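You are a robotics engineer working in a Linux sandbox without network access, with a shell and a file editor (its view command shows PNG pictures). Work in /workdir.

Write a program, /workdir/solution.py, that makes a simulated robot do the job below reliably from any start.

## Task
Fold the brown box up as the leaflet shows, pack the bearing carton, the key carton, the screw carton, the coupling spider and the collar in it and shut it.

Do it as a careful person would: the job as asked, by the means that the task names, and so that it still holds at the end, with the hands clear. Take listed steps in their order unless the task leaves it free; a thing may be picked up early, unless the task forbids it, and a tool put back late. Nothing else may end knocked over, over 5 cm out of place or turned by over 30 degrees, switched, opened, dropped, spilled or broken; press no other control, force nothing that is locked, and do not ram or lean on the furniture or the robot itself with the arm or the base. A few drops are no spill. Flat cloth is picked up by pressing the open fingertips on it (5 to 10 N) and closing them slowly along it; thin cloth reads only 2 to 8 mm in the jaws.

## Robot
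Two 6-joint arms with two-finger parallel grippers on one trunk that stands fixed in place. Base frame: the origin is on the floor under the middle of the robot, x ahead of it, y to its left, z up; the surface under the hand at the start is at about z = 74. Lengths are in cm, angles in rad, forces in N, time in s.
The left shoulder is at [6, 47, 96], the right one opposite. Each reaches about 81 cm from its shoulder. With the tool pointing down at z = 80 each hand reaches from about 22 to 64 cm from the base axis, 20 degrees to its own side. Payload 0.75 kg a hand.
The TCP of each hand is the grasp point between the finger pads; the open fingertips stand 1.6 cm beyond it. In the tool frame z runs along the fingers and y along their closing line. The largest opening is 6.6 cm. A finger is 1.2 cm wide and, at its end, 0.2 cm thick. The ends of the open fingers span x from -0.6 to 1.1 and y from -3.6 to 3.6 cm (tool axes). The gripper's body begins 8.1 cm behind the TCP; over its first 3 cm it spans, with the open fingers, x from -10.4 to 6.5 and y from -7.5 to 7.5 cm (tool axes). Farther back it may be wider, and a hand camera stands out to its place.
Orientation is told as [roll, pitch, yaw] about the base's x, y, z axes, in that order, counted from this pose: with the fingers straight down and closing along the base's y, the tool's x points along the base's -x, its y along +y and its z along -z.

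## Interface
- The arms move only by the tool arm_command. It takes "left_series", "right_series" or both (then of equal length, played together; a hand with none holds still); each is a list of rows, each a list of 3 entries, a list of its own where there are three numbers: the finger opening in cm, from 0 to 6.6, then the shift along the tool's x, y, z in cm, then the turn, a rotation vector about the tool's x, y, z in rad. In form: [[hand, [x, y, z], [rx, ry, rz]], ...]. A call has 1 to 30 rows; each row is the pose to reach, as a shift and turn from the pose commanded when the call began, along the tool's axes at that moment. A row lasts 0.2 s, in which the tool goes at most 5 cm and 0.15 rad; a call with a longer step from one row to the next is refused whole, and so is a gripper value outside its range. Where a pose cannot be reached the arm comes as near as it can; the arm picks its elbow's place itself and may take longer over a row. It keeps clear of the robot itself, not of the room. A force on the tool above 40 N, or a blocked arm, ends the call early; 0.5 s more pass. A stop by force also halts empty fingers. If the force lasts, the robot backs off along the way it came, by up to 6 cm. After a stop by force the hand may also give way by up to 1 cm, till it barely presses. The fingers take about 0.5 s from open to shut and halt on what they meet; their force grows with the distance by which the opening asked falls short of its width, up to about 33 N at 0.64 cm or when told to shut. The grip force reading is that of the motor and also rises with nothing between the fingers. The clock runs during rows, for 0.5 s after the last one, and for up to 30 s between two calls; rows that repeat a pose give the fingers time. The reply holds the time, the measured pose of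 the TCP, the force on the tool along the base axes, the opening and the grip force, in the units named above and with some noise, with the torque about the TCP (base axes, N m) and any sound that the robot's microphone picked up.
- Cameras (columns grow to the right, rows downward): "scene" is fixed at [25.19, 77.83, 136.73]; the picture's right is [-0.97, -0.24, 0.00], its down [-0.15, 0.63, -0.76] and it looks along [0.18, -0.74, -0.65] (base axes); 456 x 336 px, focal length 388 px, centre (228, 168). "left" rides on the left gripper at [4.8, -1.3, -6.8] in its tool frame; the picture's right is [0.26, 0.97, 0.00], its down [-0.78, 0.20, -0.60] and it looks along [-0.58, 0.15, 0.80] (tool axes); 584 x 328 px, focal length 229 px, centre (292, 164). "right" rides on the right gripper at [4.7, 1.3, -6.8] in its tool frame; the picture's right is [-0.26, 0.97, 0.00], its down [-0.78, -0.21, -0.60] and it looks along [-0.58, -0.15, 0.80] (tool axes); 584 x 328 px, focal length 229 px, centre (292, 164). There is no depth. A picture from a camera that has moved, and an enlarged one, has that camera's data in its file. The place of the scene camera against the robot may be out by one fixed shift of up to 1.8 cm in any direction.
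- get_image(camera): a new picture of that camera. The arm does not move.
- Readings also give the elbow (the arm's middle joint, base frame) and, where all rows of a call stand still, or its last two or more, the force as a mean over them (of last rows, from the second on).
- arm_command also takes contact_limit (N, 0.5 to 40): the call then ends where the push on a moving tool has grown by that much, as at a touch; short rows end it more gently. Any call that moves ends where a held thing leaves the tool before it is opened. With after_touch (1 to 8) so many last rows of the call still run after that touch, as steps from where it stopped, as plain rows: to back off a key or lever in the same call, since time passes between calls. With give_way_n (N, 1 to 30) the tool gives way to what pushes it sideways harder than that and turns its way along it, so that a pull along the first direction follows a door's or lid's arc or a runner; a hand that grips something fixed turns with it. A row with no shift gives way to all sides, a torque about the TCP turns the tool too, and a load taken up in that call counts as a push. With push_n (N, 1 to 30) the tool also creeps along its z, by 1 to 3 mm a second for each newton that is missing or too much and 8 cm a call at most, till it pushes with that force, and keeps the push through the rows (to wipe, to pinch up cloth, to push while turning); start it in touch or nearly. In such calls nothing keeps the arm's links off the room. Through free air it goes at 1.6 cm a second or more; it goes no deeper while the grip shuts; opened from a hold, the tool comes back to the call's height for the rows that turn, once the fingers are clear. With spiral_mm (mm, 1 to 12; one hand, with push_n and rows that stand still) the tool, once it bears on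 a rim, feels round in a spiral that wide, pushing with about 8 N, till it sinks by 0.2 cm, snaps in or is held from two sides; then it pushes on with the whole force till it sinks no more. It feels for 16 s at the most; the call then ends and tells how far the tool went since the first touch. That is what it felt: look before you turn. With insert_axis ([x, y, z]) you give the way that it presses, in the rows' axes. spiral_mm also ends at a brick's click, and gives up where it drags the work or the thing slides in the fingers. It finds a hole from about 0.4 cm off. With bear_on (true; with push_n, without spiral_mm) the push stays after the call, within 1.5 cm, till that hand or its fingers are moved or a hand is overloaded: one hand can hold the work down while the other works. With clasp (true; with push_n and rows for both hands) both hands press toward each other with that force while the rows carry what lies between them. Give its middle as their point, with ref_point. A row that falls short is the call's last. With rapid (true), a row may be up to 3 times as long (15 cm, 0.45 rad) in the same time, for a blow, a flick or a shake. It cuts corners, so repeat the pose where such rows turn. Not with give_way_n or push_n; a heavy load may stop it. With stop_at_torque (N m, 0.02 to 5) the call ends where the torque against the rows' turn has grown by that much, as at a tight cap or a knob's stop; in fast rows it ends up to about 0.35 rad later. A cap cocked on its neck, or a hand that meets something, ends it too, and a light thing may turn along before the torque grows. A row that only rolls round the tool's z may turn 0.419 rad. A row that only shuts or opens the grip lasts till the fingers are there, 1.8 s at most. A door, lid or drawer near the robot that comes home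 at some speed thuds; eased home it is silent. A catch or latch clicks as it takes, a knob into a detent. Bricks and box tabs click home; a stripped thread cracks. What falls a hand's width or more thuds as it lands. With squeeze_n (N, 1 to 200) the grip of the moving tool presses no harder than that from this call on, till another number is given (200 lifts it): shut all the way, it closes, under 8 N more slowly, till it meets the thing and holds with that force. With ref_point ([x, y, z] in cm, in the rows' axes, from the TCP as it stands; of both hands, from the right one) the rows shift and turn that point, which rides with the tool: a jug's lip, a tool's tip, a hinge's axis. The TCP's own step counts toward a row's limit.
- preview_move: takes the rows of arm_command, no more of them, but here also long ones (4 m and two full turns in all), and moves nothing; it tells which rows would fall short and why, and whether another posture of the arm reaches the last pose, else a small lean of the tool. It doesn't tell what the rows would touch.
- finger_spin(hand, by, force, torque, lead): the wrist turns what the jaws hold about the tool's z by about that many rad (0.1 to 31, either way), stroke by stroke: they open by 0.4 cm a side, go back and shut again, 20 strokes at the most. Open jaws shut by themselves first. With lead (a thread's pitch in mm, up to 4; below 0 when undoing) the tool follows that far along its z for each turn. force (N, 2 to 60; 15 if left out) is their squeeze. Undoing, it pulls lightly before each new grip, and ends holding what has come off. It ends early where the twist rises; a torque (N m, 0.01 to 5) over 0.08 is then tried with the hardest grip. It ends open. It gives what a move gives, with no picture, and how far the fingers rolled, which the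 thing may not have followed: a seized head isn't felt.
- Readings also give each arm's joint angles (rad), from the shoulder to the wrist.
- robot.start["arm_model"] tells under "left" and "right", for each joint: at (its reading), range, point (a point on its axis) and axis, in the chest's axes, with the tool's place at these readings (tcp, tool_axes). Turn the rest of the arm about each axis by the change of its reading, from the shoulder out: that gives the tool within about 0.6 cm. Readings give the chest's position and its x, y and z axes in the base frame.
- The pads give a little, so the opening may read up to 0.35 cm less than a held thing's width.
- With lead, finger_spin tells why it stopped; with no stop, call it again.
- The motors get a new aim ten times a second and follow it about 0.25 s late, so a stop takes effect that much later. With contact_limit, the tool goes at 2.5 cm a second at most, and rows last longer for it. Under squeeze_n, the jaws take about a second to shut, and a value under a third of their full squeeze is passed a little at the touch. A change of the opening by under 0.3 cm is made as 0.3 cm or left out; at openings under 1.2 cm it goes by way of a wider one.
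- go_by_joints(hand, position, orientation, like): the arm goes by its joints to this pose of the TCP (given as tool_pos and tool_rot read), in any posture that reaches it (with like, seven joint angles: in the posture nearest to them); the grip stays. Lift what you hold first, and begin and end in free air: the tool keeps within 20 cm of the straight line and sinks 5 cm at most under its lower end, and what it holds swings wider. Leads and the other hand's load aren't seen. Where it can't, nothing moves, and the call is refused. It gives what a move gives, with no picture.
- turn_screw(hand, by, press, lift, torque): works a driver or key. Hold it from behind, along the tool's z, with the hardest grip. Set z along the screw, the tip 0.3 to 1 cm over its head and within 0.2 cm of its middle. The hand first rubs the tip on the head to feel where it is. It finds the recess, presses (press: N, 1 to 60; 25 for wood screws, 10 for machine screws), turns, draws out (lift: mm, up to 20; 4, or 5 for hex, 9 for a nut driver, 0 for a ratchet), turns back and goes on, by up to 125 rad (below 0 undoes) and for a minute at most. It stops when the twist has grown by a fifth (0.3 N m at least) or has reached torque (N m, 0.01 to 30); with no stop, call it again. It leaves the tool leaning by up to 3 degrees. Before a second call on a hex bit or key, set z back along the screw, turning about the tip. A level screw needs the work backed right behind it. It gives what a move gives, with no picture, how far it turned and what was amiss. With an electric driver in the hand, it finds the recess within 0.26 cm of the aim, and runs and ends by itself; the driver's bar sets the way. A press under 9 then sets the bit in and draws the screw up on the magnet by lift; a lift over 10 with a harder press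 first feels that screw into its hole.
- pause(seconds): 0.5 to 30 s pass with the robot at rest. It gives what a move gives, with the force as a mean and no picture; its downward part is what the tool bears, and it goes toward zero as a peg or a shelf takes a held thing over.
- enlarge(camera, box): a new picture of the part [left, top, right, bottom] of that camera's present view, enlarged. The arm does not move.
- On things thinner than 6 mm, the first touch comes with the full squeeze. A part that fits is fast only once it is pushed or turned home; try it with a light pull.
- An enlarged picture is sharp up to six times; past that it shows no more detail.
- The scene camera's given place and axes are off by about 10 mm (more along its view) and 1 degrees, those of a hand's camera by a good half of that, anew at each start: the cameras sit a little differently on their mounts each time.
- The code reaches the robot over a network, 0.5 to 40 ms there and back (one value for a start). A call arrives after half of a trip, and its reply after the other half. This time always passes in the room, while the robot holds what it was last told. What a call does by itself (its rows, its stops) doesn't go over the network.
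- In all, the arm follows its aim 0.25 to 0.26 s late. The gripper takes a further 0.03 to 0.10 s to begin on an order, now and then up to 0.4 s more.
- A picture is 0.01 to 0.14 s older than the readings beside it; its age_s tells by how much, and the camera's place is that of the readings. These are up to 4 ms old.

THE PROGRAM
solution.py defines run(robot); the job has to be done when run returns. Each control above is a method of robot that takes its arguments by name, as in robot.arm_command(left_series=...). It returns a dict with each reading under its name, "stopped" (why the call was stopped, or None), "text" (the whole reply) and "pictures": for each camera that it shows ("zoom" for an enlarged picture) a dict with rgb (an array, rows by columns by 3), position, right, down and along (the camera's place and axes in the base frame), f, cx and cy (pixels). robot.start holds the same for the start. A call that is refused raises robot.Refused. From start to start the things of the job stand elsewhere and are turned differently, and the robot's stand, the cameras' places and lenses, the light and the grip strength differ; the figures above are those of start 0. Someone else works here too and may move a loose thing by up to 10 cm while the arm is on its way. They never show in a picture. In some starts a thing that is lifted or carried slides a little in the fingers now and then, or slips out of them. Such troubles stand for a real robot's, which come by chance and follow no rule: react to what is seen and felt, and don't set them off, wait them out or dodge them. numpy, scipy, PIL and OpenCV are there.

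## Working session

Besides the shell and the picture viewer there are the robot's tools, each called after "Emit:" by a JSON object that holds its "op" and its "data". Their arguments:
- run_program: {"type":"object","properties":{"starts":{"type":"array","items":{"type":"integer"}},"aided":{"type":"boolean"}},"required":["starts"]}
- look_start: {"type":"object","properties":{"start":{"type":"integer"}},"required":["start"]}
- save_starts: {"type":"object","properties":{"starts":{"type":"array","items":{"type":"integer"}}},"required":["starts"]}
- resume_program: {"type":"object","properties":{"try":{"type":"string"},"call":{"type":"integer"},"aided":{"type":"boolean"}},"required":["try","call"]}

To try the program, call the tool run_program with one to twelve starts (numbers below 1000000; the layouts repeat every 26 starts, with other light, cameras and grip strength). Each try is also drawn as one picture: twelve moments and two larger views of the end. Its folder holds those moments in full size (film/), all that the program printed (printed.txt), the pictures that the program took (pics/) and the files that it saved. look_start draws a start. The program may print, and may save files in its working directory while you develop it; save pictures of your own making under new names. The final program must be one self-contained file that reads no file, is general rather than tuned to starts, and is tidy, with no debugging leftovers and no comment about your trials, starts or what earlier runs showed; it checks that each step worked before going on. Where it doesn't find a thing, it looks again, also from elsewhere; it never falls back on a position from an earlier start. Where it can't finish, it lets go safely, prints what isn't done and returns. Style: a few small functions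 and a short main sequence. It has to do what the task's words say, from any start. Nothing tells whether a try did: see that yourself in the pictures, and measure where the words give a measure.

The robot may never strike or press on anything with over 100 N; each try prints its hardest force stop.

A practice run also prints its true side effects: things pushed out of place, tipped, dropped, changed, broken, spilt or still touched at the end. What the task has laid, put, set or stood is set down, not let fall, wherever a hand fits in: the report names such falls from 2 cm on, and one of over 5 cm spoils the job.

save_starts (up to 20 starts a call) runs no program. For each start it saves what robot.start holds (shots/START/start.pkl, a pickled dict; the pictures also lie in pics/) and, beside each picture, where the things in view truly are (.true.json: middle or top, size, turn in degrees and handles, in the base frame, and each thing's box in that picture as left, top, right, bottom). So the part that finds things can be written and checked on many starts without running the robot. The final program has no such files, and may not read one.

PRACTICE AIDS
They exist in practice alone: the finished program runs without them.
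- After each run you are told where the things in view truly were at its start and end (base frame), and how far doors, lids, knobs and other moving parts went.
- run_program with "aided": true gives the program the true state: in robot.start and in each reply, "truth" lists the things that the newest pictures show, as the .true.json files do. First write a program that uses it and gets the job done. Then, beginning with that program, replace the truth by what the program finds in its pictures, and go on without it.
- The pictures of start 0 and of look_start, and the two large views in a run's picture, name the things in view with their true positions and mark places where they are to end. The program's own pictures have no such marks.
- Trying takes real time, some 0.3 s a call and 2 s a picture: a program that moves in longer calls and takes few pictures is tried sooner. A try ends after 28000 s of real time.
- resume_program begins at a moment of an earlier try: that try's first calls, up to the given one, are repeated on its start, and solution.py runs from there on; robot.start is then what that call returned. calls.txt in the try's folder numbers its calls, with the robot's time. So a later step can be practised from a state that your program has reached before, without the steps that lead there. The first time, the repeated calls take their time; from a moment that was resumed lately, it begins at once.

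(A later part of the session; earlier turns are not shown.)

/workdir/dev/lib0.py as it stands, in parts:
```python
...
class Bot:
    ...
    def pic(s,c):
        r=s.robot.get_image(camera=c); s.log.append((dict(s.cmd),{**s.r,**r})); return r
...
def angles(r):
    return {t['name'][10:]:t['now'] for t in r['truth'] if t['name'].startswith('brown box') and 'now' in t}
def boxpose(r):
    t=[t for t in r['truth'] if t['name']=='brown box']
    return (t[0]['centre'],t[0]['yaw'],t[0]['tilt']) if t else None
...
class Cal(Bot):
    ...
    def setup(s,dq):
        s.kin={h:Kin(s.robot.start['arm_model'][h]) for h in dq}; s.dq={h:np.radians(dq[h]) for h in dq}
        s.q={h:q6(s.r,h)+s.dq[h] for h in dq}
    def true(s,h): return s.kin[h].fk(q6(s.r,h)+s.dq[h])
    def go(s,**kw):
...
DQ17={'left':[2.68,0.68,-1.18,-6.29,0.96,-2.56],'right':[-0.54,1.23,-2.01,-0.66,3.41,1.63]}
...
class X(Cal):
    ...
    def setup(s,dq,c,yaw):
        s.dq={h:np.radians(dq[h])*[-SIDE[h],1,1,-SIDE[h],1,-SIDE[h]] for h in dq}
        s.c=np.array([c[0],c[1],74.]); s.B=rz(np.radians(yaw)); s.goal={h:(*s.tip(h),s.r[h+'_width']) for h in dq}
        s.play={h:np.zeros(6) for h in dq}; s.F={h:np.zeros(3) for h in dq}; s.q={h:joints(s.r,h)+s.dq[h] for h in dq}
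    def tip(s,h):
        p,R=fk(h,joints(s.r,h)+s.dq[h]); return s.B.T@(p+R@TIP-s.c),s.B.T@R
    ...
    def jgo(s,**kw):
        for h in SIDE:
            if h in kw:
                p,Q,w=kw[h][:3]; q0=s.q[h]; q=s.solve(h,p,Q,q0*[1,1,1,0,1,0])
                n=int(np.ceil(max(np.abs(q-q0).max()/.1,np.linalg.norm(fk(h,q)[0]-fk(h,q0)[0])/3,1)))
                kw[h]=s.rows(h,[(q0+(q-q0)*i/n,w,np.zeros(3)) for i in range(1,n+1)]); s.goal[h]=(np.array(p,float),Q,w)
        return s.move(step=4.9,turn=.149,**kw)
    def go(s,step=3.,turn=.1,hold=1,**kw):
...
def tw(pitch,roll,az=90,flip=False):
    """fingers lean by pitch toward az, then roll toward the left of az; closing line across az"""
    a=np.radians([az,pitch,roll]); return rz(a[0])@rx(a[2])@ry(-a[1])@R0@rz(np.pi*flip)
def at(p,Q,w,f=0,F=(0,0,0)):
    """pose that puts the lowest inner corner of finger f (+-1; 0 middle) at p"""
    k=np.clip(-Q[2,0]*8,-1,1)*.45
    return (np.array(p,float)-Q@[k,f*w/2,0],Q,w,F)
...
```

```bash
cd /workdir; cat dev/e3.py; cat dev/geo.py; cat dev/mock.py; cat dev/show.py; cat dev/an.py; ls runs runs/013_start17
```

```text
def job(b,robot):
    b.setup(DQ17,[34.8,2.0],2.45)
    L=tw(20,0,-90)
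    def arc(a,r,N=0): a=np.radians(a); return at([8.15+r*np.cos(a),-5,r*np.sin(a)],Rr,4,-1,[-N*np.cos(a),0,-N*np.sin(a)])
    b.jgo(left=at([-4,4,3],L,6.6),right=at([14.5,-5,3],tw(35,8),4,-1))
    for roll,N,st in((10,8,.5),(10,8,2),(10,4,3)):
        Rr=tw(35+roll/2,roll)
        b.go(left=[at([-4,4,3],L,6.6)],right=[at([14.3,-5,3],Rr,4,-1)]); retrue(b,b.pic('scene'))
        b.go(left=[at([-4,4,.3],L,6.6),at([-4,4,.3],L,6.6,0,[0,0,-20])],right=[at([14.,-5,0],Rr,4,-1,[0,0,-3])],step=1)
        b.rep('down')
        b.go(right=[at([13,-5,0],Rr,4,-1,[0,0,-3]),at([13,-5,0],Rr,4,-1,[-N,0,-3]),at([13,-5,0],Rr,4,-1,[-N,0,-1])]+[arc(a,4.85,N) for a in np.linspace(0,50,int(4.2/st)+2)[1:]],step=st); b.rep('up','right')
        b.go(right=[arc(40,7)],step=1); b.rep('off','zoom')
"""offline geometry: gripper, box, renderer"""
import numpy as np, cv2
from scipy.spatial import ConvexHull, cKDTree
from scipy.spatial.transform import Rotation as Rot
from PIL import Image
def rv(v): return Rot.from_rotvec(v).as_matrix()
def cub(x0,x1,y0,y1,z0,z1): return np.array([[x,y,z] for x in(x0,x1) for y in(y0,y1) for z in(z0,z1)],float)
def gripper(w):
    """convex parts in the tool frame (TCP origin)"""
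    P=[]
    for s in(1,-1):
        f=[]
        for z,x0,x1,y0,y1 in((1.6,-.1,.8,0,.15),(-3.4,-2.2,1.7,.35,2.3),(-4.9,-2.7,2.7,.45,2.6),(-5.6,-2.4,2.4,.5,2.6)):
            f+=[[x,s*(w/2+y),z] for x in(x0,x1) for y in(y0,y1)]
        P.append(np.array(f))
    for s in(1,-1): P.append(cub(-1.9,1.9,s*(w/2+.6),s*(w/2+2.6),-8.1,-5.6))
    P+=[cub(-3,3,-7.5,7.5,-10.6,-8.1),cub(3,6.5,-2.3,2.3,-9.9,-7.2),cub(-11.2,-3,-2.3,2.3,-13.6,-9.2),cub(-3.7,2.5,-2.5,2.5,-21,-10.6)]
    return P
def faces(P):
    H=ConvexHull(P);return [P[s] for s in H.simplices]
def cloud(parts,d=.5):
    o=[]
    for P in parts:
        for t in faces(P):
            n=max(1,int(max(np.linalg.norm(t-np.roll(t,1,0),axis=1))/d))
            a,b=np.meshgrid(np.arange(n+1),np.arange(n+1));k=a+b<=n
            o.append(t[0]+a[k,None]/n*(t[1]-t[0])+b[k,None]/n*(t[2]-t[0]))
    o=np.vstack(o);return o[np.unique(np.round(o/(d*.6)),axis=0,return_index=True)[1]]
def mir(p): return [(-u,v) for u,v in p[::-1]]
def sym(p): return p+mir(p)
FE=[(8.54,-8.32),(8.54,-14.13),(11.8,-14.13),(12.8,-12.13),(12.8,-8.32)];BE=[(12.8,8.32),(12.8,11.88),(11.8,13.85),(8.55,13.85),(8.55,8.32)]
SD=[(8.15,-8.32),(13,-8.32),(13,8.32),(8.15,8.32)];WG=[(7.7,14.08),(8.6,14.3),(9.25,14.7),(10.18,15.66),(10.97,16.9),(11.8,18.47),(11.8,27.55),(7.7,29.1)]
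PAN={'floor':(None,0,0,sym([(8.15,-8.65),(8.15,8.65)])),'rs':('floor',(8.15,0),(0,-1),SD),'ls':('floor',(-8.15,0),(0,1),mir(SD)),
'rfe':('rs',(0,-8.32),(-1,0),FE),'lfe':('ls',(0,-8.32),(-1,0),mir(FE)),'rbe':('rs',(0,8.32),(1,0),BE),'lbe':('ls',(0,8.32),(1,0),mir(BE)),
'fw':('floor',(0,-8.65),(-1,0),sym([(8.3,-13.46),(8.3,-8.65)])),'wt':('fw',(0,-13.46),(-1,0),sym([(7.93,-14.12),(7.93,-13.46)])),'iw':('wt',(0,-14.12),(-1,0),sym([(7.56,-18.5),(7.93,-14.12)])),
'bw':('floor',(0,8.65),(1,0),sym([(8.18,8.65),(8.18,13.45)])),'lid':('bw',(0,13.45),(1,0),sym([(7.7,13.45),(7.7,29.75)])),'flap':('lid',(0,29.75),(1,0),sym([(7.3,29.75),(6.1,33.72)])),
'rw':('lid',(7.7,0),(0,-1),WG),'lw':('lid',(-7.7,0),(0,1),mir(WG))}
def frames(ang):
    T={}
    for n,(par,pv,ax,poly) in PAN.items():
        if par is None:T[n]=(np.eye(3),np.array([0,0,.15]));continue
        R,t=T[par];Q=rv(np.array([*ax,0.])*np.radians(ang.get(n,0)));p=np.array([*pv,0.]);T[n]=(R@Q,t+R@(p-Q@p))
    return T
def boxparts(ang):
    T=frames(ang);return {n:np.array([[u,v,z] for u,v in PAN[n][3] for z in(-.15,.15)])@T[n][0].T+T[n][1] for n in PAN}
def render(items,az,el,c,scale=11,size=(440,360)):
    az,el=np.radians([az,el]);d=np.array([np.cos(az)*np.cos(el),np.sin(az)*np.cos(el),np.sin(el)]);r=np.array([-np.sin(az),np.cos(az),0]);up=np.cross(d,r)
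    W,H=size;im=np.full((H,W,3),235,np.uint8);Z=np.full((H,W),-1e9);ID=np.zeros((H,W));L=np.array([.3,.5,.8])
    for k,(P,col) in enumerate(items):
        Hh=ConvexHull(P)
        for s,e in zip(Hh.simplices,Hh.equations):
            n=e[:3]
            if n@d<=1e-3:continue
            t=P[s]-c;x=np.c_[t@r*scale+W/2,H/2-t@up*scale];m=np.zeros((H,W),np.uint8);cv2.fillConvexPoly(m,np.round(x*16).astype(np.int32),1,shift=4)
            yy,xx=np.nonzero(m);z=(n@t[0]-(xx-W/2)/scale*(n@r)-(H/2-yy)/scale*(n@up))/(n@d);z=np.clip(z,(t@d).min(),(t@d).max());g=z>Z[yy,xx]
            Z[yy[g],xx[g]]=z[g];im[yy[g],xx[g]]=np.clip(np.array(col)*(.7+.2*(n@L)+.15*(n@d)),0,255);ID[yy[g],xx[g]]=k+1
    e=(ID!=np.roll(ID,1,0))|(ID!=np.roll(ID,1,1));im[e]=im[e]//2
    return im
"""kinematic dry run of solution.py"""
import sys,pickle,runpy; sys.path.insert(0,'/workdir/dev')
from lib0 import *
from geo import gripper,cloud,cKDTree
CL={w:cloud(gripper(w),1.) for w in range(8)}
class Mock:
    mock=True
    def __init__(s,n):
        s.start=pickle.load(open(f'/workdir/shots/{n}/start.pkl','rb'));s.start['truth']=[];s.q={h:joints(s.start,h) for h in SIDE};s.w={h:6.6 for h in SIDE};s.n=0
    def state(s):
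        r=dict(s.start);r['text']='clock'
        for h in SIDE:
            p,R=fk(h,s.q[h]);g=-SIDE[h];r[h+'_tool_pos']=p;r[h+'_tool_rot']=to_rpy(R);r[h+'_joint angles']=np.insert(s.q[h]*[g,1,1,g,1,g],2,0);r[h+'_width']=s.w[h]
        return r
    def arm_command(s,**k):
        s.n+=1;P={h:fk(h,s.q[h]) for h in SIDE};worst=[99,99,9]
        for i in range(len(k.get('left_series') or k['right_series'])):
            C={}
            for h in SIDE:
                if h+'_series' in k:
                    w,d,a=k[h+'_series'][i];s.q[h]=iknear(h,P[h][0]+P[h][1]@d,P[h][1]@rv(a),s.q[h]);s.w[h]=w;worst[2]=min(worst[2],abs(s.q[h][4]))
                p,R=fk(h,s.q[h]);C[h]=CL[int(round(s.w[h]))]@R.T+p
                worst[0]=min(worst[0],np.maximum(C[h][:,0]-18,C[h][:,2]-83.3).min())
            worst[1]=min(worst[1],cKDTree(C['left']).query(C['right'][::2])[0].min())
        if worst[0]<2 or worst[1]<3 or worst[2]<.1: print('call',s.n,'platform %.1f hands %.1f q5 %.2f'%tuple(worst))
        return s.state()
    def get_image(s,**k): return s.state()
    enlarge=pause=get_image
runpy.run_path('/workdir/solution.py')['run'](Mock(int(sys.argv[1])))
import sys; sys.path.insert(0,'/workdir/dev')
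from an import *
import glob
d=sorted(glob.glob('/workdir/runs/*'))[-1] if sys.argv[1]=='-' else sorted(glob.glob('/workdir/runs/'+sys.argv[1]+'*'))[-1]
fs=[f for f in sorted(glob.glob(d+'/pics/*.png')) if '/000_' not in f and any(k in f.split('/')[-1] for k in sys.argv[2].split(','))]
fs=eval('fs['+sys.argv[3]+']') if ':' in sys.argv[3] else [fs[int(i)] for i in sys.argv[3].split(',')]
ims=[]
for f in fs:
    im=np.array(Image.open(f).convert('RGB'));im=((im/255.)**.75*255).astype(np.uint8)
    if im.shape[1]>456 and any('zoom' in g or 'scene' in g for g in fs): im=np.ascontiguousarray(im[:,64:520])
    cv2.putText(im,f.split('/')[-1][:-4],(4,14),0,.5,(255,255,0),1);ims.append(im)
sheet(ims,int(sys.argv[4]) if len(sys.argv)>4 else 4,scale=float(sys.argv[5]) if len(sys.argv)>5 else .75)
import sys; sys.path.insert(0,'/workdir/dev')
from lib0 import *
from PIL import Image
HALF=[(0,-18.5),(2.72,-18.5),(2.95,-18.8),(6.0,-18.8),(6.27,-18.5),(7.56,-18.5),(7.93,-14.12),(7.93,-13.45),(8.3,-13.45),(8.32,-9.1),(8.19,-8.65),(8.19,-8.33),(8.53,-8.33),(8.55,-14.13),(11.8,-14.13),(12.8,-12.13),(12.8,-8.33),(13.0,-8.33),(13.0,8.32),(12.82,8.32),(12.82,11.88),(11.8,13.85),(8.57,13.85),(8.55,8.32),(8.18,8.32),(8.18,13.45),(7.82,13.45),(7.82,14.08),(8.6,14.3),(9.25,14.7),(10.18,15.66),(10.97,16.9),(11.8,18.47),(11.8,27.55),(7.85,29.05),(7.82,29.75),(7.3,29.75),(6.1,33.72),(0,33.72)]
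OUT=np.array(HALF+[(-u,v) for u,v in HALF[-2:0:-1]])
def proj(p,P):
    d=P-p['position'];z=d@p['along']
    return np.stack([(d@p['right'])/z*p['f']+p['cx']-.5,(d@p['down'])/z*p['f']+p['cy']-.5],-1),z
def dense(poly,step=.25):
    P=[];N=[]
    for a,b in zip(poly,np.roll(poly,-1,0)):
        L=np.linalg.norm(b-a);n=max(1,int(L/step));t=(b-a)/L
        for i in range(n):P.append(a+(b-a)*(i+.5)/n);N.append([t[1],-t[0]])
    return np.array(P),np.array(N)
def truebox(tr):
    th={t['name']:t for t in tr};b=th['brown box'];y=np.radians(b['yaw'])
    return np.array(b['centre'][:2]+[74.]),y
def sheet(ims,nc,name='view/a.png',scale=1):
    ims=[np.asarray(i) for i in ims]
    h=max(i.shape[0] for i in ims);w=max(i.shape[1] for i in ims)
    W=Image.new('RGB',(w*nc,h*((len(ims)+nc-1)//nc)))
    for i,m in enumerate(ims):W.paste(Image.fromarray(m),((i%nc)*w,(i//nc)*h))
    if scale!=1:W=W.resize((int(W.width*scale),int(W.height*scale)),Image.LANCZOS)
    W.save('/workdir/'+name)
from scipy.optimize import least_squares
from scipy import ndimage as ndi
from scipy.spatial import cKDTree
SLOT=[np.array([(2.63,-8.15),(2.63,-7.66),(6.36,-7.66),(6.36,-8.15)]),np.array([(-6.36,-8.15),(-6.36,-7.66),(-2.63,-7.66),(-2.63,-8.15)])]
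def cardness(rgb):
    f=rgb.astype(np.float32);R,G,B=f[...,0],f[...,1],f[...,2]
    s=R+G+B+30
    m=((R-B)/s>.07)&((R-B)/s<.3)&((G-B)/(R-B+1e-3)>.4)&((G-B)/(R-B+1e-3)<.75)&(R>70)
    return m
def edgepts(p):
    rgb=p['rgb'];m=cardness(cv2.GaussianBlur(rgb,(0,0),.7))
    m=cv2.morphologyEx(m.astype(np.uint8),cv2.MORPH_OPEN,np.ones((3,3)))
    dark=cv2.morphologyEx((rgb.max(2)<55).astype(np.uint8),cv2.MORPH_OPEN,np.ones((9,9)))
    dark=cv2.dilate(dark,np.ones((13,13)))
    cs,_=cv2.findContours(m,cv2.RETR_LIST,cv2.CHAIN_APPROX_NONE)
    x=np.vstack([c[:,0] for c in cs if len(c)>25]);h,w=m.shape
    x=x[(x[:,0]>3)&(x[:,0]<w-4)&(x[:,1]>3)&(x[:,1]<h-4)];x=x[dark[x[:,1],x[:,0]]==0]
    g=cv2.GaussianBlur(rgb[...,0].astype(np.float32),(0,0),.8)
    gx,gy=cv2.Sobel(g,-1,1,0),cv2.Sobel(g,-1,0,1)
    n=-np.c_[gx[x[:,1],x[:,0]],gy[x[:,1],x[:,0]]];L=np.linalg.norm(n,axis=1);k=L>40;x=x[k];n=n[k]/L[k,None]
    t=np.arange(-2,2.01,.25);X=x[:,None]+t[None,:,None]*n[:,None]
    G=ndi.map_coordinates(np.hypot(gx,gy),[X[...,1],X[...,0]],order=3)
    return x+t[G.argmax(1)][:,None]*n,n
MP,MN=[np.vstack(a) for a in zip(dense(OUT,.05),dense(SLOT[0],.05),dense(SLOT[1],.05))]
def moved(p,x,piv):
    R=rv(x[3:]);q=dict(p)
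    for k in('right','down','along'):q[k]=R@p[k]
    q['position']=piv+R@(p['position']-piv)+x[:3];return q
def fitcam(p,c,y,piv):
    e,n=edgepts(p);Rz=rv([0,0,y]);W=np.c_[MP,np.full(len(MP),.3)]@Rz.T+c;WN=np.c_[MN,np.zeros(len(MN))]@Rz.T
    WT=np.cross([0,0,1],WN);best=None
    for trial in range(5):
      x=np.r_[0,0,0,np.random.randn(3)*.04*(trial>0)]
      for sc in[30,20,20,12,12,8,5,3,2,1,1,.7]:
        q=moved(p,x,piv);a,z=proj(q,W);t=proj(q,W+.01*WT)[0]-a;b=proj(q,W+.01*WN)[0]-a
        m=np.c_[t[:,1],-t[:,0]];m/=np.linalg.norm(m,axis=1)[:,None];m*=np.sign((m*b).sum(1))[:,None]
        ok=np.where(z>2)[0];d,i=cKDTree(np.c_[a[ok],m[ok]*sc*2]).query(np.c_[e,n*sc*2]);i=ok[i]
        w=1/(1+(d/sc)**2)
        def f(x): return np.r_[((proj(moved(p,x,piv),W[i])[0]-e)*m[i]).sum(1)*w/sc**.5,x[:3]/.6*2,x[3:]/.06*2]
        s=least_squares(f,x,max_nfev=3);x=s.x
      sc=(d<1.2).mean()
      if best is None or sc>best[1]+.01:best=(x,sc,np.sqrt(np.diag(np.linalg.inv(s.jac.T@s.jac))),(W[i][d<1.2],e[d<1.2],m[i][d<1.2]))
      if sc>.75:break
    return best
runs:
003_start2
004_start2
005_start9
006_start17
006_start3
006_start9
007_start17
008_start17
009_start17
010_start17
011_start17
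012_start17
013_start17

runs/013_start17:
calls.txt
film
film.png
log.pkl
out.txt
pics
printed.txt
solution.py
```

```bash
cd /workdir; cat runs/013_start17/out.txt; python dev/show.py 013 right,zoom 0:6 3 1; python - <<'E'
import json,glob
f=sorted(glob.glob('/workdir/shots/17/pics/*scene*.true.json'))[0]
for t in json.load(open(f)): print(json.dumps(t)[:420])
E
```

```text
down l[-3.9 3.7 0.6] e[0.1 0.1 0.2] F[-1.1 3.5 25.9] r[12.1 -4.8 0.6] e[0.0 -0.1 -0.1] F[1.1 -1.0 5.9] ([34.8, 2.0, 74.1], 2.0, 0) {}
up l[-4.2 3.6 0.6] e[-0.2 0.0 0.1] F[-1.5 2.3 29.4] r[7.5 -4.4 2.3] e[-1.9 0.2 -2.1] F[7.2 6.2 -3.6] ([34.2, 1.5, 74.1], -1.0, 0) {}
off l[-4.2 3.6 0.6] e[-0.2 0.0 0.1] F[-1.6 3.0 29.7] r[11.6 -4.6 5.1] e[-0.0 0.1 -0.0] F[-6.3 -4.3 1.9] ([34.2, 1.5, 74.1], -1.0, 0) {}
down l[-4.1 3.7 0.6] e[-0.1 0.1 0.2] F[-1.9 2.1 29.0] r[12.2 -4.8 0.6] e[0.1 -0.1 -0.0] F[-1.1 -2.0 5.9] ([34.0, 1.7, 74.1], -2.0, 0) {}
up l[-4.3 3.6 0.6] e[-0.3 0.1 0.2] F[-2.2 2.9 31.4] r[7.4 -4.6 2.4] e[-1.9 0.0 -2.0] F[5.6 4.3 -3.7] ([33.6, 1.4, 74.1], -4.0, 0) {}
off l[-4.3 3.6 0.6] e[-0.3 0.1 0.2] F[-1.2 3.6 30.2] r[11.6 -4.6 5.2] e[0.0 0.1 0.1] F[-6.1 -4.0 1.7] ([33.6, 1.4, 74.1], -4.0, 0) {}
down l[-4.2 3.6 0.6] e[-0.2 0.1 0.1] F[-0.7 2.9 29.0] r[12.1 -4.8 0.7] e[0.0 -0.2 0.1] F[-1.7 -3.8 6.9] ([33.5, 1.6, 74.1], -5.0, 0) {}
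up l[-4.2 3.6 0.6] e[-0.2 0.0 0.1] F[-2.0 3.4 30.4] r[8.4 -4.7 3.4] e[-0.9 -0.1 -1.0] F[5.7 4.1 -4.5] ([33.4, 1.5, 74.1], -6.0, 0) {}
off l[-4.2 3.6 0.6] e[-0.2 0.0 0.1] F[-2.3 3.4 30.3] r[11.5 -4.6 5.2] e[-0.1 0.0 0.1] F[-6.4 -4.3 1.9] ([33.4, 1.5, 74.1], -6.0, 0) {}
"time_s"
"things"
```

View /workdir/view/a.png

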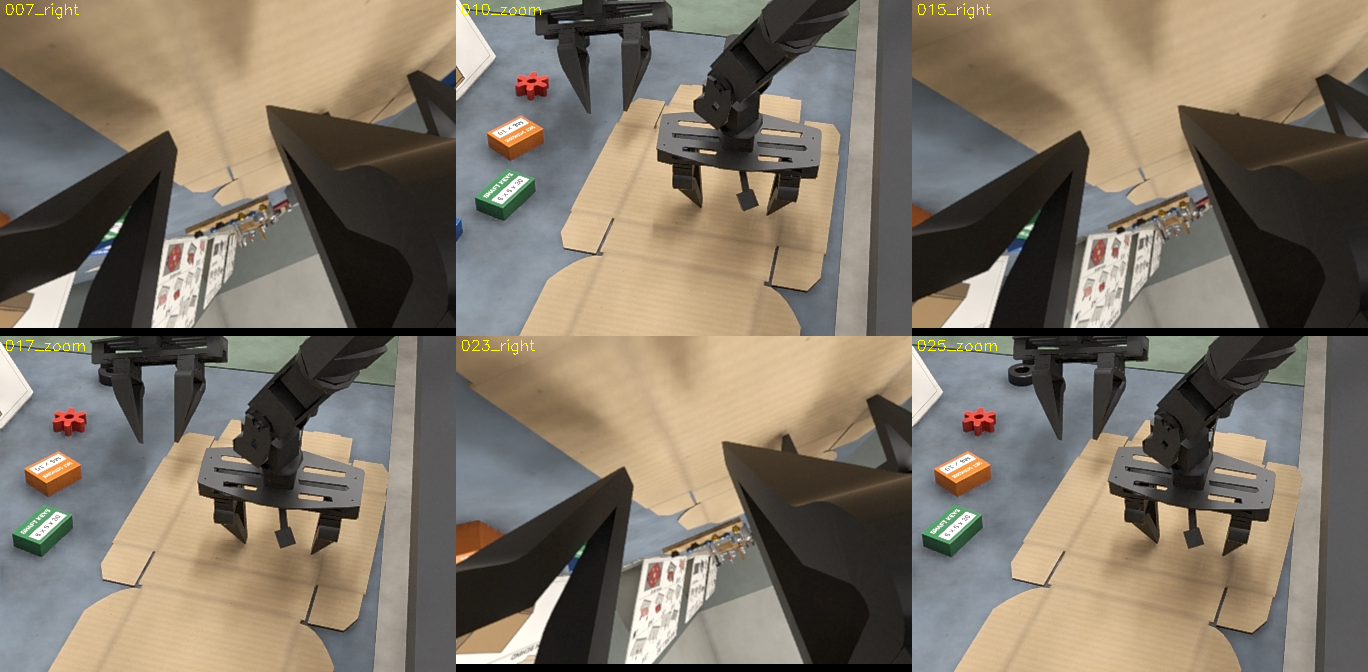

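View /workdir/start0/pics/000_scene.png

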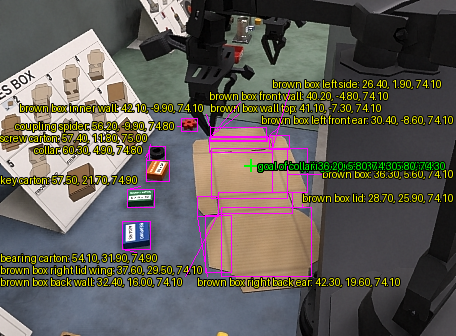

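```bash
cd /workdir; python - <<'E'
import json,glob
f=sorted(glob.glob('/workdir/shots/17/pics/*scene*.true.json'))[0]
for t in json.load(open(f))['things']: print(json.dumps(t)[:520])
E
cat runs/013_start17/printed.txt; cat runs/013_start17/calls.txt | head -30
```

```text
{"name": "brown box", "centre": [34.8, 2.0, 74.1], "size": [16.3, 17.3, 0.3], "yaw": 2.0, "tilt": 0, "foot_top_z": [74.0, 74.3], "box": [216, 172, 289, 222]}
{"name": "bearing carton", "centre": [59.6, 17.3, 74.9], "size": [5.2, 5.2, 1.8], "yaw": -93.0, "tilt": 0, "foot_top_z": [74.0, 75.8], "box": [121, 205, 153, 229]}
{"name": "brown box inside", "top": [34.8, 2.2, 74.3], "size": [13.6, 13.6], "yaw": 2.0}
{"name": "key carton", "centre": [54.4, 9.2, 74.9], "size": [5.6, 3.6, 1.8], "yaw": -106.0, "tilt": 0, "foot_top_z": [74.0, 75.8], "box": [158, 188, 184, 210]}
{"name": "screw carton", "centre": [57.0, -0.6, 75.0], "size": [5.0, 4.0, 2.0], "yaw": 59.0, "tilt": 0, "foot_top_z": [74.0, 76.0], "box": [163, 165, 187, 184]}
{"name": "coupling spider", "centre": [59.1, -12.1, 74.8], "size": [4.4, 3.9, 1.6], "yaw": 162.0, "tilt": 0, "foot_top_z": [74.0, 75.6], "box": [175, 147, 189, 159]}
{"name": "collar", "centre": [57.5, -25.2, 74.8], "size": [4.0, 4.0, 1.6], "yaw": -1.0, "tilt": 0, "foot_top_z": [74.0, 75.6], "box": [194, 128, 206, 138]}
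{"name": "brown box inner wall", "centre": [35.5, -14.5, 74.1], "handles": [[35.5, -16.0, 74.1]], "moves": "turns", "axis": [-1.0, -0.04, 0.0], "pivot": [35.4, -12.1, 74.1], "now": 0.0, "shut_open": [90.0, 0.0], "box": [234, 154, 289, 167]}
{"name": "brown box wall top", "centre": [35.4, -11.8, 74.1], "moves": "turns", "axis": [-1.0, -0.04, 0.0], "pivot": [35.3, -11.4, 74.1], "now": -0.0, "shut_open": [90.0, 0.0], "box": [234, 162, 289, 168]}
{"name": "brown box front wall", "centre": [35.2, -9.0, 74.1], "moves": "turns", "axis": [-1.0, -0.04, 0.0], "pivot": [35.1, -6.6, 74.1], "now": -0.0, "shut_open": [90.0, 0.0], "box": [229, 163, 290, 178]}
{"name": "brown box left front ear", "centre": [24.7, -9.7, 74.1], "handles": [[25.8, -11.9, 74.1]], "moves": "turns", "axis": [-1.0, -0.04, 0.0], "pivot": [24.5, -6.7, 74.1], "now": -0.0, "shut_open": [90.0, 0.0], "box": [290, 167, 307, 181]}
{"name": "brown box lid", "centre": [33.8, 23.6, 74.1], "moves": "turns", "axis": [1.0, 0.04, 0.0], "pivot": [34.2, 15.5, 74.1], "now": 0.0, "shut_open": [90.0, 0.0], "box": [193, 226, 281, 298]}
{"name": "brown box back wall", "centre": [34.3, 13.1, 74.1], "moves": "turns", "axis": [1.0, 0.04, 0.0], "pivot": [34.4, 10.7, 74.1], "now": -0.0, "shut_open": [90.0, 0.0], "box": [211, 212, 284, 236]}
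{"name": "brown box right front ear", "centre": [45.8, -8.7, 74.1], "handles": [[45.5, -11.0, 74.1]], "moves": "turns", "axis": [-1.0, -0.04, 0.0], "pivot": [45.7, -5.8, 74.1], "now": -0.0, "shut_open": [90.0, 0.0], "box": [213, 160, 232, 173]}
{"name": "brown box right lid wing", "centre": [43.4, 24.4, 74.1], "handles": [[44.7, 25.5, 74.1]], "moves": "turns", "axis": [0.04, -1.0, 0.0], "pivot": [41.5, 24.0, 74.1], "now": 0.0, "shut_open": [90.0, 0.0], "box": [177, 228, 212, 282]}
{"name": "brown box right back ear", "centre": [44.8, 13.5, 74.1], "handles": [[44.3, 15.5, 74.1]], "moves": "turns", "axis": [1.0, 0.04, 0.0], "pivot": [45.0, 10.8, 74.1], "now": 0.0, "shut_open": [90.0, 0.0], "box": [193, 209, 214, 228]}
1 5.4 s arm_command
2 6.3 s arm_command
3 6.3 s get_image
4 7.9 s arm_command
5 11.2 s arm_command
6 11.3 s get_image
7 12.6 s arm_command
8 12.7 s enlarge
9 13.8 s arm_command
10 13.9 s get_image
11 15.4 s arm_command
12 17.4 s arm_command
13 17.4 s get_image
14 18.8 s arm_command
15 18.8 s enlarge
16 19.9 s arm_command
17 20.0 s get_image
18 21.6 s arm_command
19 23.3 s arm_command
20 23.3 s get_image
21 24.7 s arm_command
22 24.7 s enlarge
```

```bash
cd /workdir; python - <<'E'
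import sys; sys.path.insert(0,'dev')
from lib0 import *
st,log=pickle.load(open('runs/013_start17/log.pkl','rb'))
for c,r in log:
    print(r['clock'],list(r.get('pictures',{})),boxpose(r),{k:v for k,v in angles(r).items() if abs(v)>.05})
print(log[4][1]['text'])
E
for i in 011 012; do cat runs/${i}_start17/out.txt | cut -c1-200 | head -40; done
```

```text
5.4 [] ([34.8, 2.0, 74.1], 2.0, 0) {}
6.3 [] ([34.8, 2.0, 74.1], 2.0, 0) {}
6.3 ['scene'] ([34.8, 2.0, 74.1], 2.0, 0) {}
7.9 [] ([34.8, 2.0, 74.1], 2.0, 0) {'back wall': 0.1, 'left side': 0.1, 'left back ear': 0.1}
11.2 [] ([34.2, 1.5, 74.1], -1.0, 0) {'back wall': 0.4, 'left side': 0.5, 'left back ear': 0.4, 'front wall': 0.1, 'right back ear': 0.1}
11.2 ['right'] ([34.2, 1.5, 74.1], -1.0, 0) {'back wall': 0.4, 'left side': 0.5, 'left back ear': 0.4, 'front wall': 0.1, 'right back ear': 0.1}
12.6 [] ([34.2, 1.5, 74.1], -1.0, 0) {'back wall': 0.4, 'left side': 0.5, 'left back ear': 0.4, 'right back ear': 0.1, 'front wall': 0.1, 'lid': -0.4}
12.6 ['zoom'] ([34.2, 1.5, 74.1], -1.0, 0) {'back wall': 0.4, 'left side': 0.5, 'left back ear': 0.4, 'right back ear': 0.1, 'front wall': 0.1}
13.8 [] ([34.0, 1.7, 74.1], -2.0, 0) {'left side': 0.5, 'left back ear': 0.4, 'right back ear': 0.1, 'front wall': 0.1}
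13.8 ['scene'] ([34.0, 1.7, 74.1], -2.0, 0) {'left side': 0.5, 'left back ear': 0.4, 'right back ear': 0.1, 'front wall': 0.1}
15.4 [] ([34.0, 1.7, 74.1], -2.0, 0) {'back wall': 0.2, 'left side': 0.5, 'left back ear': 0.4, 'front wall': 0.1, 'right back ear': 0.1}
17.4 [] ([33.6, 1.4, 74.1], -4.0, 0) {'back wall': 0.3, 'right front ear': 0.1, 'left side': 0.5, 'left back ear': 0.7, 'front wall': 0.5, 'right back ear': 0.1}
17.4 ['right'] ([33.6, 1.4, 74.1], -4.0, 0) {'back wall': 0.3, 'right front ear': 0.1, 'left side': 0.5, 'left back ear': 0.7, 'front wall': 0.5, 'right back ear': 0.1}
18.8 [] ([33.6, 1.4, 74.1], -4.0, 0) {'back wall': 0.3, 'left side': 0.5, 'right front ear': 0.1, 'left back ear': 0.7, 'front wall': 0.5, 'right back ear': 0.1}
18.8 ['zoom'] ([33.6, 1.4, 74.1], -4.0, 0) {'back wall': 0.3, 'left side': 0.5, 'right front ear': 0.1, 'left back ear': 0.7, 'front wall': 0.5, 'right back ear': 0.1}
19.9 [] ([33.5, 1.6, 74.2], -5.0, 0) {'right front ear': 0.1, 'left side': 0.5, 'left back ear': 0.7, 'front wall': 0.4, 'right back ear': 0.1}
19.9 ['scene'] ([33.5, 1.6, 74.2], -5.0, 0) {'right front ear': 0.1, 'left side': 0.5, 'left back ear': 0.7, 'front wall': 0.4, 'right back ear': 0.1}
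21.6 [] ([33.5, 1.6, 74.1], -5.0, 0) {'right front ear': 0.1, 'left side': 0.5, 'back wall': 0.2, 'left back ear': 0.7, 'front wall': 0.4, 'right back ear': 0.1}
23.3 [] ([33.4, 1.5, 74.1], -6.0, 0) {'right front ear': 0.1, 'back wall': 0.3, 'left side': 0.5, 'left back ear': 0.7, 'front wall': 0.5, 'right back ear': 0.1}
23.3 ['right'] ([33.4, 1.5, 74.1], -6.0, 0) {'right front ear': 0.1, 'back wall': 0.3, 'left side': 0.5, 'left back ear': 0.7, 'front wall': 0.5, 'right back ear': 0.1}
24.7 [] ([33.4, 1.5, 74.1], -6.0, 0) {'back wall': 0.3, 'left side': 0.5, 'right front ear': 0.1, 'left back ear': 0.7, 'front wall': 0.5, 'right back ear': 0.1}
24.7 ['zoom'] ([33.4, 1.5, 74.1], -6.0, 0) {'back wall': 0.3, 'left side': 0.5, 'right front ear': 0.1, 'left back ear': 0.7, 'front wall': 0.5, 'right back ear': 0.1}
clock: 11.2
left_tool_pos: [31.77, 6.34, 76.63]
left_tool_rot: [-0.076, -0.382, -1.326]
left_ft_force: [-1.5, 2.3, 29.4]
left_wrist_torque: [0.02, 0.89, -0.19]
left_width: 6.61
left_finger_force: 0.0
left_joint angles: [0.915, 0.597, 0.0, 1.815, 0.515, 0.461, -0.86]
left_elbow: [19.31, 29.7, 117.5]
right_tool_pos: [42.89, -2.6, 77.84]
right_tool_rot: [0.208, -0.66, 1.501]
right_ft_force: [7.2, 6.2, -3.6]
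right_wrist_torque: [-0.06, -0.09, -0.01]
right_width: 4.0
right_finger_force: 0.0
right_joint angles: [0.675, 0.88, 0.0, 1.302, 0.873, 0.859, -1.456]
right_elbow: [27.01, -30.2, 110.5]
right joints allow a turn about the tool's z of: [4.363, -1.571]
chest position: [-0.02, -0.0, 95.99]
chest axes: [[1.0, 0.0, 0.0003], [0.0, 1.0, 0.0], [-0.0003, 0.0, 1.0]]
down l[-2.6 5.1 0.7] e[0.4 -0.5 1.7] F[-6.7 10.8 23.0] r[12.2 -5.8 0.5] e[0.2 -0.2 0.4] F[-5.8 -5.9 6.7] ([35.1, 1.6, 74.1], 3.0, 0) {}
push l[-2.6 5.0 0.7] e[0.4 -0.5 1.8] F[-5.6 10.6 23.9] r[11.4 -6.0 0.6] e[1.1 -0.3 0.4] F[10.2 4.4 -1.9] ([35.1, 1.6, 74.1], 3.0, 0) {}
10 l[-2.7 4.9 0.7] e[0.3 -0.7 1.7] F[-6.0 9.2 22.1] r[11.1 -6.4 0.8] e[0.9 -0.8 -0.4] F[10.2 3.1 -5.3] ([34.9, 1.4, 74.1], 2.0, 0) {'right side': 2.8}
25 l[-2.7 4.9 0.7] e[0.3 -0.7 1.7] F[-6.8 8.0 22.5] r[9.8 -5.6 1.9] e[-0.1 0.0 -0.4] F[6.7 4.9 -5.3] ([34.9, 1.3, 74.1], 1.0, 0) {}
50 l[-2.7 4.9 0.7] e[0.3 -0.7 1.7] F[-5.6 7.1 22.4] r[8.9 -5.7 3.4] e[0.0 -0.1 -0.3] F[6.1 4.2 -4.0] ([34.9, 1.3, 74.1], 1.0, 0) {}
off l[-2.7 4.8 0.7] e[0.3 -0.7 1.7] F[-5.0 7.1 22.3] r[10.6 -5.6 6.1] e[-0.1 0.1 0.2] F[-5.6 -3.5 0.2] ([34.9, 1.2, 74.1], 1.0, 0) {}
down l[-2.8 5.0 0.6] e[0.2 -0.5 1.7] F[-6.5 10.5 23.6] r[12.6 -5.7 1.0] e[0.3 0.0 0.5] F[-8.0 -6.2 6.2] ([35.2, 1.0, 74.1], 2.0, 0) {}
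push l[-2.8 5.0 0.7] e[0.2 -0.6 1.7] F[-6.6 9.7 23.6] r[11.7 -6.0 1.1] e[1.1 -0.3 0.5] F[11.4 4.6 -2.1] ([35.3, 0.9, 74.1], 2.0, 0) {}
10 l[-2.8 4.9 0.7] e[0.2 -0.6 1.8] F[-6.7 7.8 23.0] r[11.3 -6.3 1.3] e[0.9 -0.7 -0.4] F[10.4 3.2 -6.0] ([35.1, 0.7, 74.1], 0.0, 0) {'right side': 2.4}
25 l[-2.9 4.9 0.7] e[0.1 -0.7 1.8] F[-6.3 7.6 22.3] r[9.9 -5.6 2.3] e[-0.2 0.1 -0.4] F[7.9 5.0 -4.0] ([35.0, 0.6, 74.1], 0.0, 0) {}
50 l[-2.8 4.8 0.7] e[0.2 -0.8 1.7] F[-6.1 6.5 21.9] r[9.0 -5.7 3.8] e[0.0 -0.0 -0.3] F[8.2 3.9 -4.7] ([35.0, 0.6, 74.1], 0.0, 0) {}
off l[-2.8 4.8 0.7] e[0.2 -0.8 1.7] F[-6.4 7.8 21.8] r[10.8 -5.6 6.5] e[-0.1 0.1 0.2] F[-7.7 -6.0 1.0] ([35.0, 0.6, 74.1], 0.0, 0) {}
down l[-3.0 5.2 0.6] e[-0.0 -0.3 1.6] F[-8.2 13.1 26.1] r[12.4 -5.5 0.5] e[0.4 0.1 0.7] F[-0.8 -2.7 6.1] ([35.1, 0.6, 74.1], 0.0, 0) {}
push l[-2.9 5.1 0.7] e[0.1 -0.5 1.7] F[-8.7 12.1 24.9] r[11.3 -5.9 0.6] e[1.0 -0.3 0.7] F[7.7 3.3 -1.2] ([35.2, 0.4, 74.1], 0.0, 0) {}
10 l[-2.9 5.1 0.6] e[0.1 -0.5 1.7] F[-7.6 10.0 24.4] r[10.2 -5.6 0.8] e[0.0 0.0 -0.2] F[6.3 4.0 -4.8] ([35.2, 0.4, 74.1], 0.0, 0) {}
25 l[-2.8 5.0 0.7] e[0.2 -0.6 1.7] F[-7.7 9.6 23.1] r[9.8 -5.8 1.6] e[-0.0 -0.1 -0.4] F[6.2 4.5 -4.8] ([35.3, 0.3, 74.1], 0.0, 0) {}
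50 l[-2.8 5.0 0.7] e[0.2 -0.6 1.7] F[-7.0 9.1 22.8] r[8.9 -5.7 3.2] e[0.1 -0.1 -0.2] F[6.8 5.1 -4.5] ([35.3, 0.3, 74.1], 0.0, 0) {}
off l[-2.7 4.9 0.7] e[0.3 -0.7 1.8] F[-5.0 8.4 22.8] r[10.5 -5.7 5.6] e[-0.2 -0.0 -0.1] F[-2.7 -0.3 -2.4] ([35.3, 0.3, 74.1], 0.0, 0) {}
```

```bash
cd /workdir; python - <<'E'
import sys; sys.path.insert(0,'dev')
from lib0 import *
for n in ('010','011','013'):
  st,log=pickle.load(open(f'runs/{n}_start17/log.pkl','rb'))
  print(n,[angles(r).get('right side') for c,r in log])
  print(n,[len(angles(r)) for c,r in log])
print(list(angles(log[0][1])),list(angles(log[5][1])))
E
```

```text
Traceback (most recent call last):
  File "<stdin>", line 4, in <module>
FileNotFoundError: [Errno 2] No such file or directory: 'runs/010_start17/log.pkl'
```

```bash
cd /workdir; python - <<'E'
import sys; sys.path.insert(0,'dev')
from lib0 import *
for n in ('011','013'):
  st,log=pickle.load(open(f'runs/{n}_start17/log.pkl','rb'))
  print(n,[angles(r).get('right side') for c,r in log])
  print(n,[len(angles(r)) for c,r in log])
print(list(angles(log[0][1])),list(angles(log[5][1])))
E
```

```text
011 [0.0, 0.0, 0.0, -0.0, -0.0, 2.8, 2.8, 0.7, 0.7, 0.7, 0.7, 0.7, 0.7, 0.7, 0.7, 0.7, 0.7, 2.4, 2.4, 0.6, 0.6, 0.6, 0.6, 0.6, 0.6, 0.6, -0.0, 0.0, 0.0, -0.0, -0.0, -0.0, -0.0, -0.0, -0.0, -0.0, -0.0]
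011 [9, 9, 9, 9, 9, 9, 9, 9, 9, 9, 9, 9, 9, 9, 9, 9, 9, 9, 9, 9, 9, 9, 9, 9, 9, 9, 9, 9, 9, 9, 9, 9, 9, 9, 9, 9, 9]
013 [0.0, 0.0, 0.0, 0.0, 0.0, 0.0, 0.0, 0.0, 0.0, 0.0, 0.0, -0.0, -0.0, -0.0, -0.0, -0.0, -0.0, 0.0, -0.0, -0.0, -0.0, -0.0]
013 [9, 9, 9, 9, 9, 10, 10, 9, 9, 9, 9, 9, 9, 9, 9, 9, 9, 9, 9, 9, 9, 9]
['right side', 'right front ear', 'back wall', 'left side', 'left back ear', 'front wall', 'right back ear', 'wall top', 'left front ear'] ['right side', 'back wall', 'right front ear', 'left side', 'left back ear', 'front wall', 'wall top', 'right back ear', 'inner wall', 'left front ear']
```

```bash
cd /workdir
cat > dev/e4.py <<'E'
def job(b,robot):
    b.setup(DQ17,[34.8,2.0],2.45)
    L=tw(20,0,-90)
    def T(roll,pitch=10): return tw(pitch,roll,0)
    def rp(tag):
        p,Q=b.tip('right'); f=lambda v:' '.join('%.2f'%a for a in v)
        a=angles(b.r); k=np.clip(-Q[2,0]*8,-1,1)*.45
        print(tag,f(p+Q@[k,-b.r['right_width']/2,0]),'F',f(b.r['right_ft_force']),boxpose(b.r),[a.get(n) for n in('inner wall','wall top','front wall')])
    b.jgo(left=at([0,4,3],L,6.6),right=at([0,-20,3],T(10),4,-1))
    b.pic('right')
    b.go(left=[at([0,4,.3],L,6.6),at([0,4,.3],L,6.6,0,[0,0,-15])],step=1)
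    for roll,N in((10,4),(45,4),(45,8)):
        R=T(roll)
        b.go(right=[at([0,-20,3],R,4,-1)]); b.go(right=[at([0,-20,0],R,4,-1,[0,0,-3])],step=1); rp('down')
        b.go(right=[at([0,-18.5,0],R,4,-1,[0,0,-3])],step=.5); rp('at')
        b.go(right=[at([0,-18.5,0],R,4,-1,[0,N/2,-3])]); rp('half')
        b.go(right=[at([0,-18.5,0],R,4,-1,[0,N,-3])]); rp('push'); b.pic('right')
        for z in(0,.3,.6,1,1.5,2,3):
            b.go(right=[at([0,-18.5+z*z/14,z],R,4,-1,[0,N,0])]); rp('z%.1f'%z)
        b.pic('right')
        b.go(right=[at([0,-21,3],R,4,-1)]); rp('off')
E
cat dev/lib0.py dev/e4.py > solution.py; python dev/mock.py 17 | grep -v None
```

```text
(no output)
```

Emit:
{"op": "run_program", "data": {"starts": [17], "aided": true}}

```text
start 17: the program ran to its end; ended at 47 s after 48 calls; force stops 0; side effects: spares box is still touched; picture: runs/014_start17/film.png
truly, at the start (base frame, cm): brown box middle [34.8, 2.0, 74.1], turned 2.0 degrees; bearing carton middle [59.6, 17.3, 74.9], turned -93.0 degrees; brown box inside top [34.8, 2.2, 74.3], turned 2.0 degrees; key carton middle [54.4, 9.2, 74.9], turned -106.0 degrees; screw carton middle [57.0, -0.6, 75.0], turned 59.0 degrees; coupling spider middle [59.1, -12.1, 74.8], turned 162.0 degrees; collar middle [57.5, -25.2, 74.8], turned -1.0 degrees; brown box inner wall middle [35.5, -14.5, 74.1], turned to 0.0 degrees (shut 90.0, open 0.0); brown box wall top middle [35.4, -11.8, 74.1], turned to -0.0 degrees (shut 90.0, open 0.0); brown box front wall middle [35.2, -9.0, 74.1], turned to -0.0 degrees (shut 90.0, open 0.0); brown box left front ear middle [24.7, -9.7, 74.1], turned to -0.0 degrees (shut 90.0, open 0.0); brown box lid middle [33.8, 23.6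, 74.1], turned to 0.0 degrees (shut 90.0, open 0.0); brown box back wall middle [34.3, 13.1, 74.1], turned to -0.0 degrees (shut 90.0, open 0.0); brown box right front ear middle [45.8, -8.7, 74.1], turned to -0.0 degrees (shut 90.0, open 0.0); brown box right lid wing middle [43.4, 24.4, 74.1], turned to 0.0 degrees (shut 90.0, open 0.0); brown box right back ear middle [44.8, 13.5, 74.1], turned to 0.0 degrees (shut 90.0, open 0.0)
truly, at the end (base frame, cm): brown box middle [34.8, 2.1, 74.1], turned 3.0 degrees; bearing carton middle [59.6, 17.3, 74.9], turned -93.0 degrees; brown box inside top [34.8, 2.3, 74.3], turned 3.0 degrees; key carton middle [54.4, 9.2, 74.9], turned -106.0 degrees; screw carton middle [57.0, -0.6, 75.0], turned 59.0 degrees; coupling spider middle [59.1, -12.1, 74.8], turned 162.0 degrees; collar middle [57.5, -25.2, 74.8], turned -1.0 degrees; brown box inner wall middle [35.6, -14.4, 74.2], turned to 0.0 degrees (shut 90.0, open 0.0); brown box back wall middle [34.3, 13.2, 74.1], turned to 0.1 degrees (shut 90.0, open 0.0); brown box wall top middle [35.4, -11.7, 74.2], turned to -0.2 degrees (shut 90.0, open 0.0); brown box right side middle [45.3, 2.6, 74.2], turned to 0.1 degrees (shut 90.0, open 0.0); brown box front wall middle [35.3, -9.0, 74.2], turned to 0.2 degrees (shut 90.0, open 0.0); brown box left side middle [24.2, 1.6, 74.2], turned to 0.1 degrees (shut 90.0, open 0.0); brown box right back ear middle [44.8, 13.6, 74.2], turned to 0.1 degrees (shut 90.0, open 0.0); brown box left back ear middle [23.7, 12.6, 74.2], turned to 0.1 degrees (shut 90.0, open 0.0); brown box left front ear middle [24.8, -9.6, 74.2], turned to -0.0 degrees (shut 90.0, open 0.0)
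truly, parts that move: brown box inner wall turns from 90 (shut) to 0 (open) degrees: 0 at the start, 0 to 7.5 on the way, 0 at the end; brown box wall top turns from 90 (shut) to 0 (open) degrees: -0 at the start, -0.2 to 8.2 on the way, -0.2 at the end; brown box front wall turns from 90 (shut) to 0 (open) degrees: -0 at the start, -0 to 10.4 on the way, 0.2 at the end; brown box left front ear turns from 90 (shut) to 0 (open) degrees: -0 at the start, -0 to -0 on the way, -0 at the end; brown box lid turns from 90 (shut) to 0 (open) degrees: 0 at the start, 0 to 0 on the way, 0 at the end; brown box back wall turns from 90 (shut) to 0 (open) degrees: -0 at the start, -0 to 0.1 on the way, 0.1 at the end; brown box right front ear turns from 90 (shut) to 0 (open) degrees: -0 at the start, -0 to -0 on the way, -0 at the end; brown box right lid wing turns from 90 (shut) to 0 (open) degrees: 0 at the start, 0 to 0 on the way, 0 at the end
```

```bash
cd /workdir; cat $(ls -d runs/* | tail -1)/out.txt
```

```text
down -0.16 -19.96 0.00 F -0.40 0.40 1.30 ([34.8, 2.0, 74.1], 2.0, 0) [-0.0, -0.0, -0.0]
at -0.08 -18.68 -0.02 F -2.90 -4.10 1.70 ([34.8, 2.0, 74.1], 2.0, 0) [-0.0, -0.0, -0.0]
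half -0.01 -18.63 0.03 F -1.90 -4.10 1.60 ([34.8, 2.0, 74.1], 2.0, 0) [-0.0, -0.0, 0.0]
push 0.01 -18.52 0.07 F -3.00 -5.20 2.50 ([34.8, 2.0, 74.1], 2.0, 0) [-0.0, -0.0, 0.0]
z0.0 0.02 -18.55 0.06 F -2.20 -7.60 0.80 ([34.8, 2.0, 74.1], 2.0, 0) [-0.0, -0.0, 0.0]
z0.3 0.09 -17.75 0.76 F 0.10 0.80 -3.80 ([34.8, 2.0, 74.1], 2.0, 0) [0.0, 0.0, 0.2]
z0.6 0.01 -17.79 0.94 F 0.40 0.70 -4.20 ([34.8, 2.0, 74.1], 2.0, 0) [0.0, -0.0, 0.2]
z1.0 0.10 -17.70 1.46 F -0.40 -1.60 -3.90 ([34.8, 2.0, 74.1], 2.0, 0) [0.0, -0.0, 0.2]
z1.5 0.14 -17.59 1.92 F 0.30 -0.80 -4.10 ([34.8, 2.0, 74.1], 2.0, 0) [0.0, -0.0, 0.2]
z2.0 0.07 -17.61 2.34 F -0.50 -1.10 -4.20 ([34.8, 2.0, 74.1], 2.0, 0) [-0.0, -0.0, 0.2]
z3.0 0.01 -17.31 3.41 F 0.20 -0.40 -2.90 ([34.8, 2.0, 74.1], 2.0, 0) [-0.0, -0.0, 0.2]
off 0.07 -20.81 3.23 F 2.80 4.50 -2.90 ([34.8, 2.0, 74.1], 2.0, 0) [-0.0, -0.0, 0.1]
down -0.06 -20.01 0.09 F -3.00 -3.70 7.20 ([34.8, 2.0, 74.1], 2.0, 0) [-0.0, -0.0, 0.1]
at 0.53 -19.51 0.16 F -4.60 -7.00 4.60 ([34.8, 2.0, 74.1], 2.0, 0) [-0.0, -0.0, 0.1]
half 0.53 -19.11 0.11 F -4.00 -11.30 11.00 ([34.8, 2.0, 74.1], 2.0, 0) [-0.0, -0.0, 0.1]
push 0.19 -18.52 0.13 F -2.40 -4.60 4.50 ([34.8, 2.0, 74.1], 2.0, 0) [-0.0, -0.1, 0.1]
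z0.0 0.24 -18.49 0.15 F -3.40 -6.20 1.70 ([34.8, 2.0, 74.1], 2.0, 0) [-0.0, -0.1, 0.1]
z0.3 0.04 -17.79 0.93 F 0.60 0.50 -3.00 ([34.8, 2.0, 74.1], 2.0, 0) [-0.0, -0.1, 0.0]
z0.6 0.13 -17.73 1.13 F 3.30 2.70 -4.50 ([34.8, 2.0, 74.1], 2.0, 0) [-0.0, -0.1, 0.0]
z1.0 0.17 -17.68 1.55 F 2.90 2.40 -4.80 ([34.8, 2.0, 74.1], 2.0, 0) [-0.0, -0.1, 0.0]
z1.5 0.01 -17.70 2.01 F 3.20 0.80 -5.40 ([34.8, 2.0, 74.1], 2.0, 0) [-0.0, -0.1, 0.0]
z2.0 -0.00 -17.66 2.45 F 2.20 0.30 -5.00 ([34.8, 2.0, 74.1], 2.0, 0) [-0.0, -0.1, 0.0]
z3.0 -0.05 -17.29 3.47 F 0.20 -0.70 -4.60 ([34.8, 2.0, 74.1], 2.0, 0) [-0.0, -0.1, 0.0]
off 0.01 -20.77 3.25 F 3.60 2.00 -5.60 ([34.8, 2.0, 74.1], 2.0, 0) [-0.0, -0.1, 0.0]
down -0.13 -20.08 0.08 F -6.60 -6.00 8.20 ([34.8, 2.0, 74.1], 2.0, 0) [-0.0, -0.1, 0.0]
at 0.49 -19.55 0.11 F -7.50 -14.20 16.30 ([34.8, 2.0, 74.1], 2.0, 0) [-0.0, -0.1, 0.0]
half 0.27 -18.53 0.14 F -2.20 -5.50 4.90 ([34.8, 2.0, 74.1], 2.0, 0) [0.0, -0.0, 0.0]
push 0.33 -18.52 0.14 F -0.30 -8.50 2.50 ([34.8, 2.0, 74.1], 2.0, 0) [0.0, -0.0, 0.0]
z0.0 0.40 -18.52 0.16 F -0.10 -8.20 2.00 ([34.8, 2.1, 74.1], 2.0, 0) [0.0, -0.0, 0.0]
z0.3 0.36 -18.50 0.52 F 2.30 -6.60 -6.20 ([34.8, 2.1, 74.1], 2.0, 0) [0.6, 0.7, 0.9]
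z0.6 0.41 -18.43 0.85 F 3.30 -6.60 -4.80 ([34.8, 2.1, 74.1], 3.0, 0) [1.9, 2.1, 1.5]
z1.0 0.35 -18.33 1.37 F 3.40 -5.10 -4.90 ([34.8, 2.1, 74.1], 3.0, 0) [3.1, 3.4, 3.2]
z1.5 0.40 -18.24 1.91 F 3.10 -4.30 -4.70 ([34.8, 2.1, 74.1], 3.0, 0) [4.5, 4.9, 4.8]
z2.0 0.45 -18.14 2.49 F 3.30 -4.60 -4.90 ([34.8, 2.1, 74.1], 3.0, 0) [5.5, 6.1, 6.9]
z3.0 0.30 -17.78 3.43 F 1.00 -6.70 -3.60 ([34.8, 2.1, 74.1], 3.0, 0) [7.5, 8.2, 10.4]
off -0.02 -20.84 3.28 F 3.60 1.70 -3.80 ([34.8, 2.1, 74.1], 3.0, 0) [0.0, -0.2, 0.2]
```

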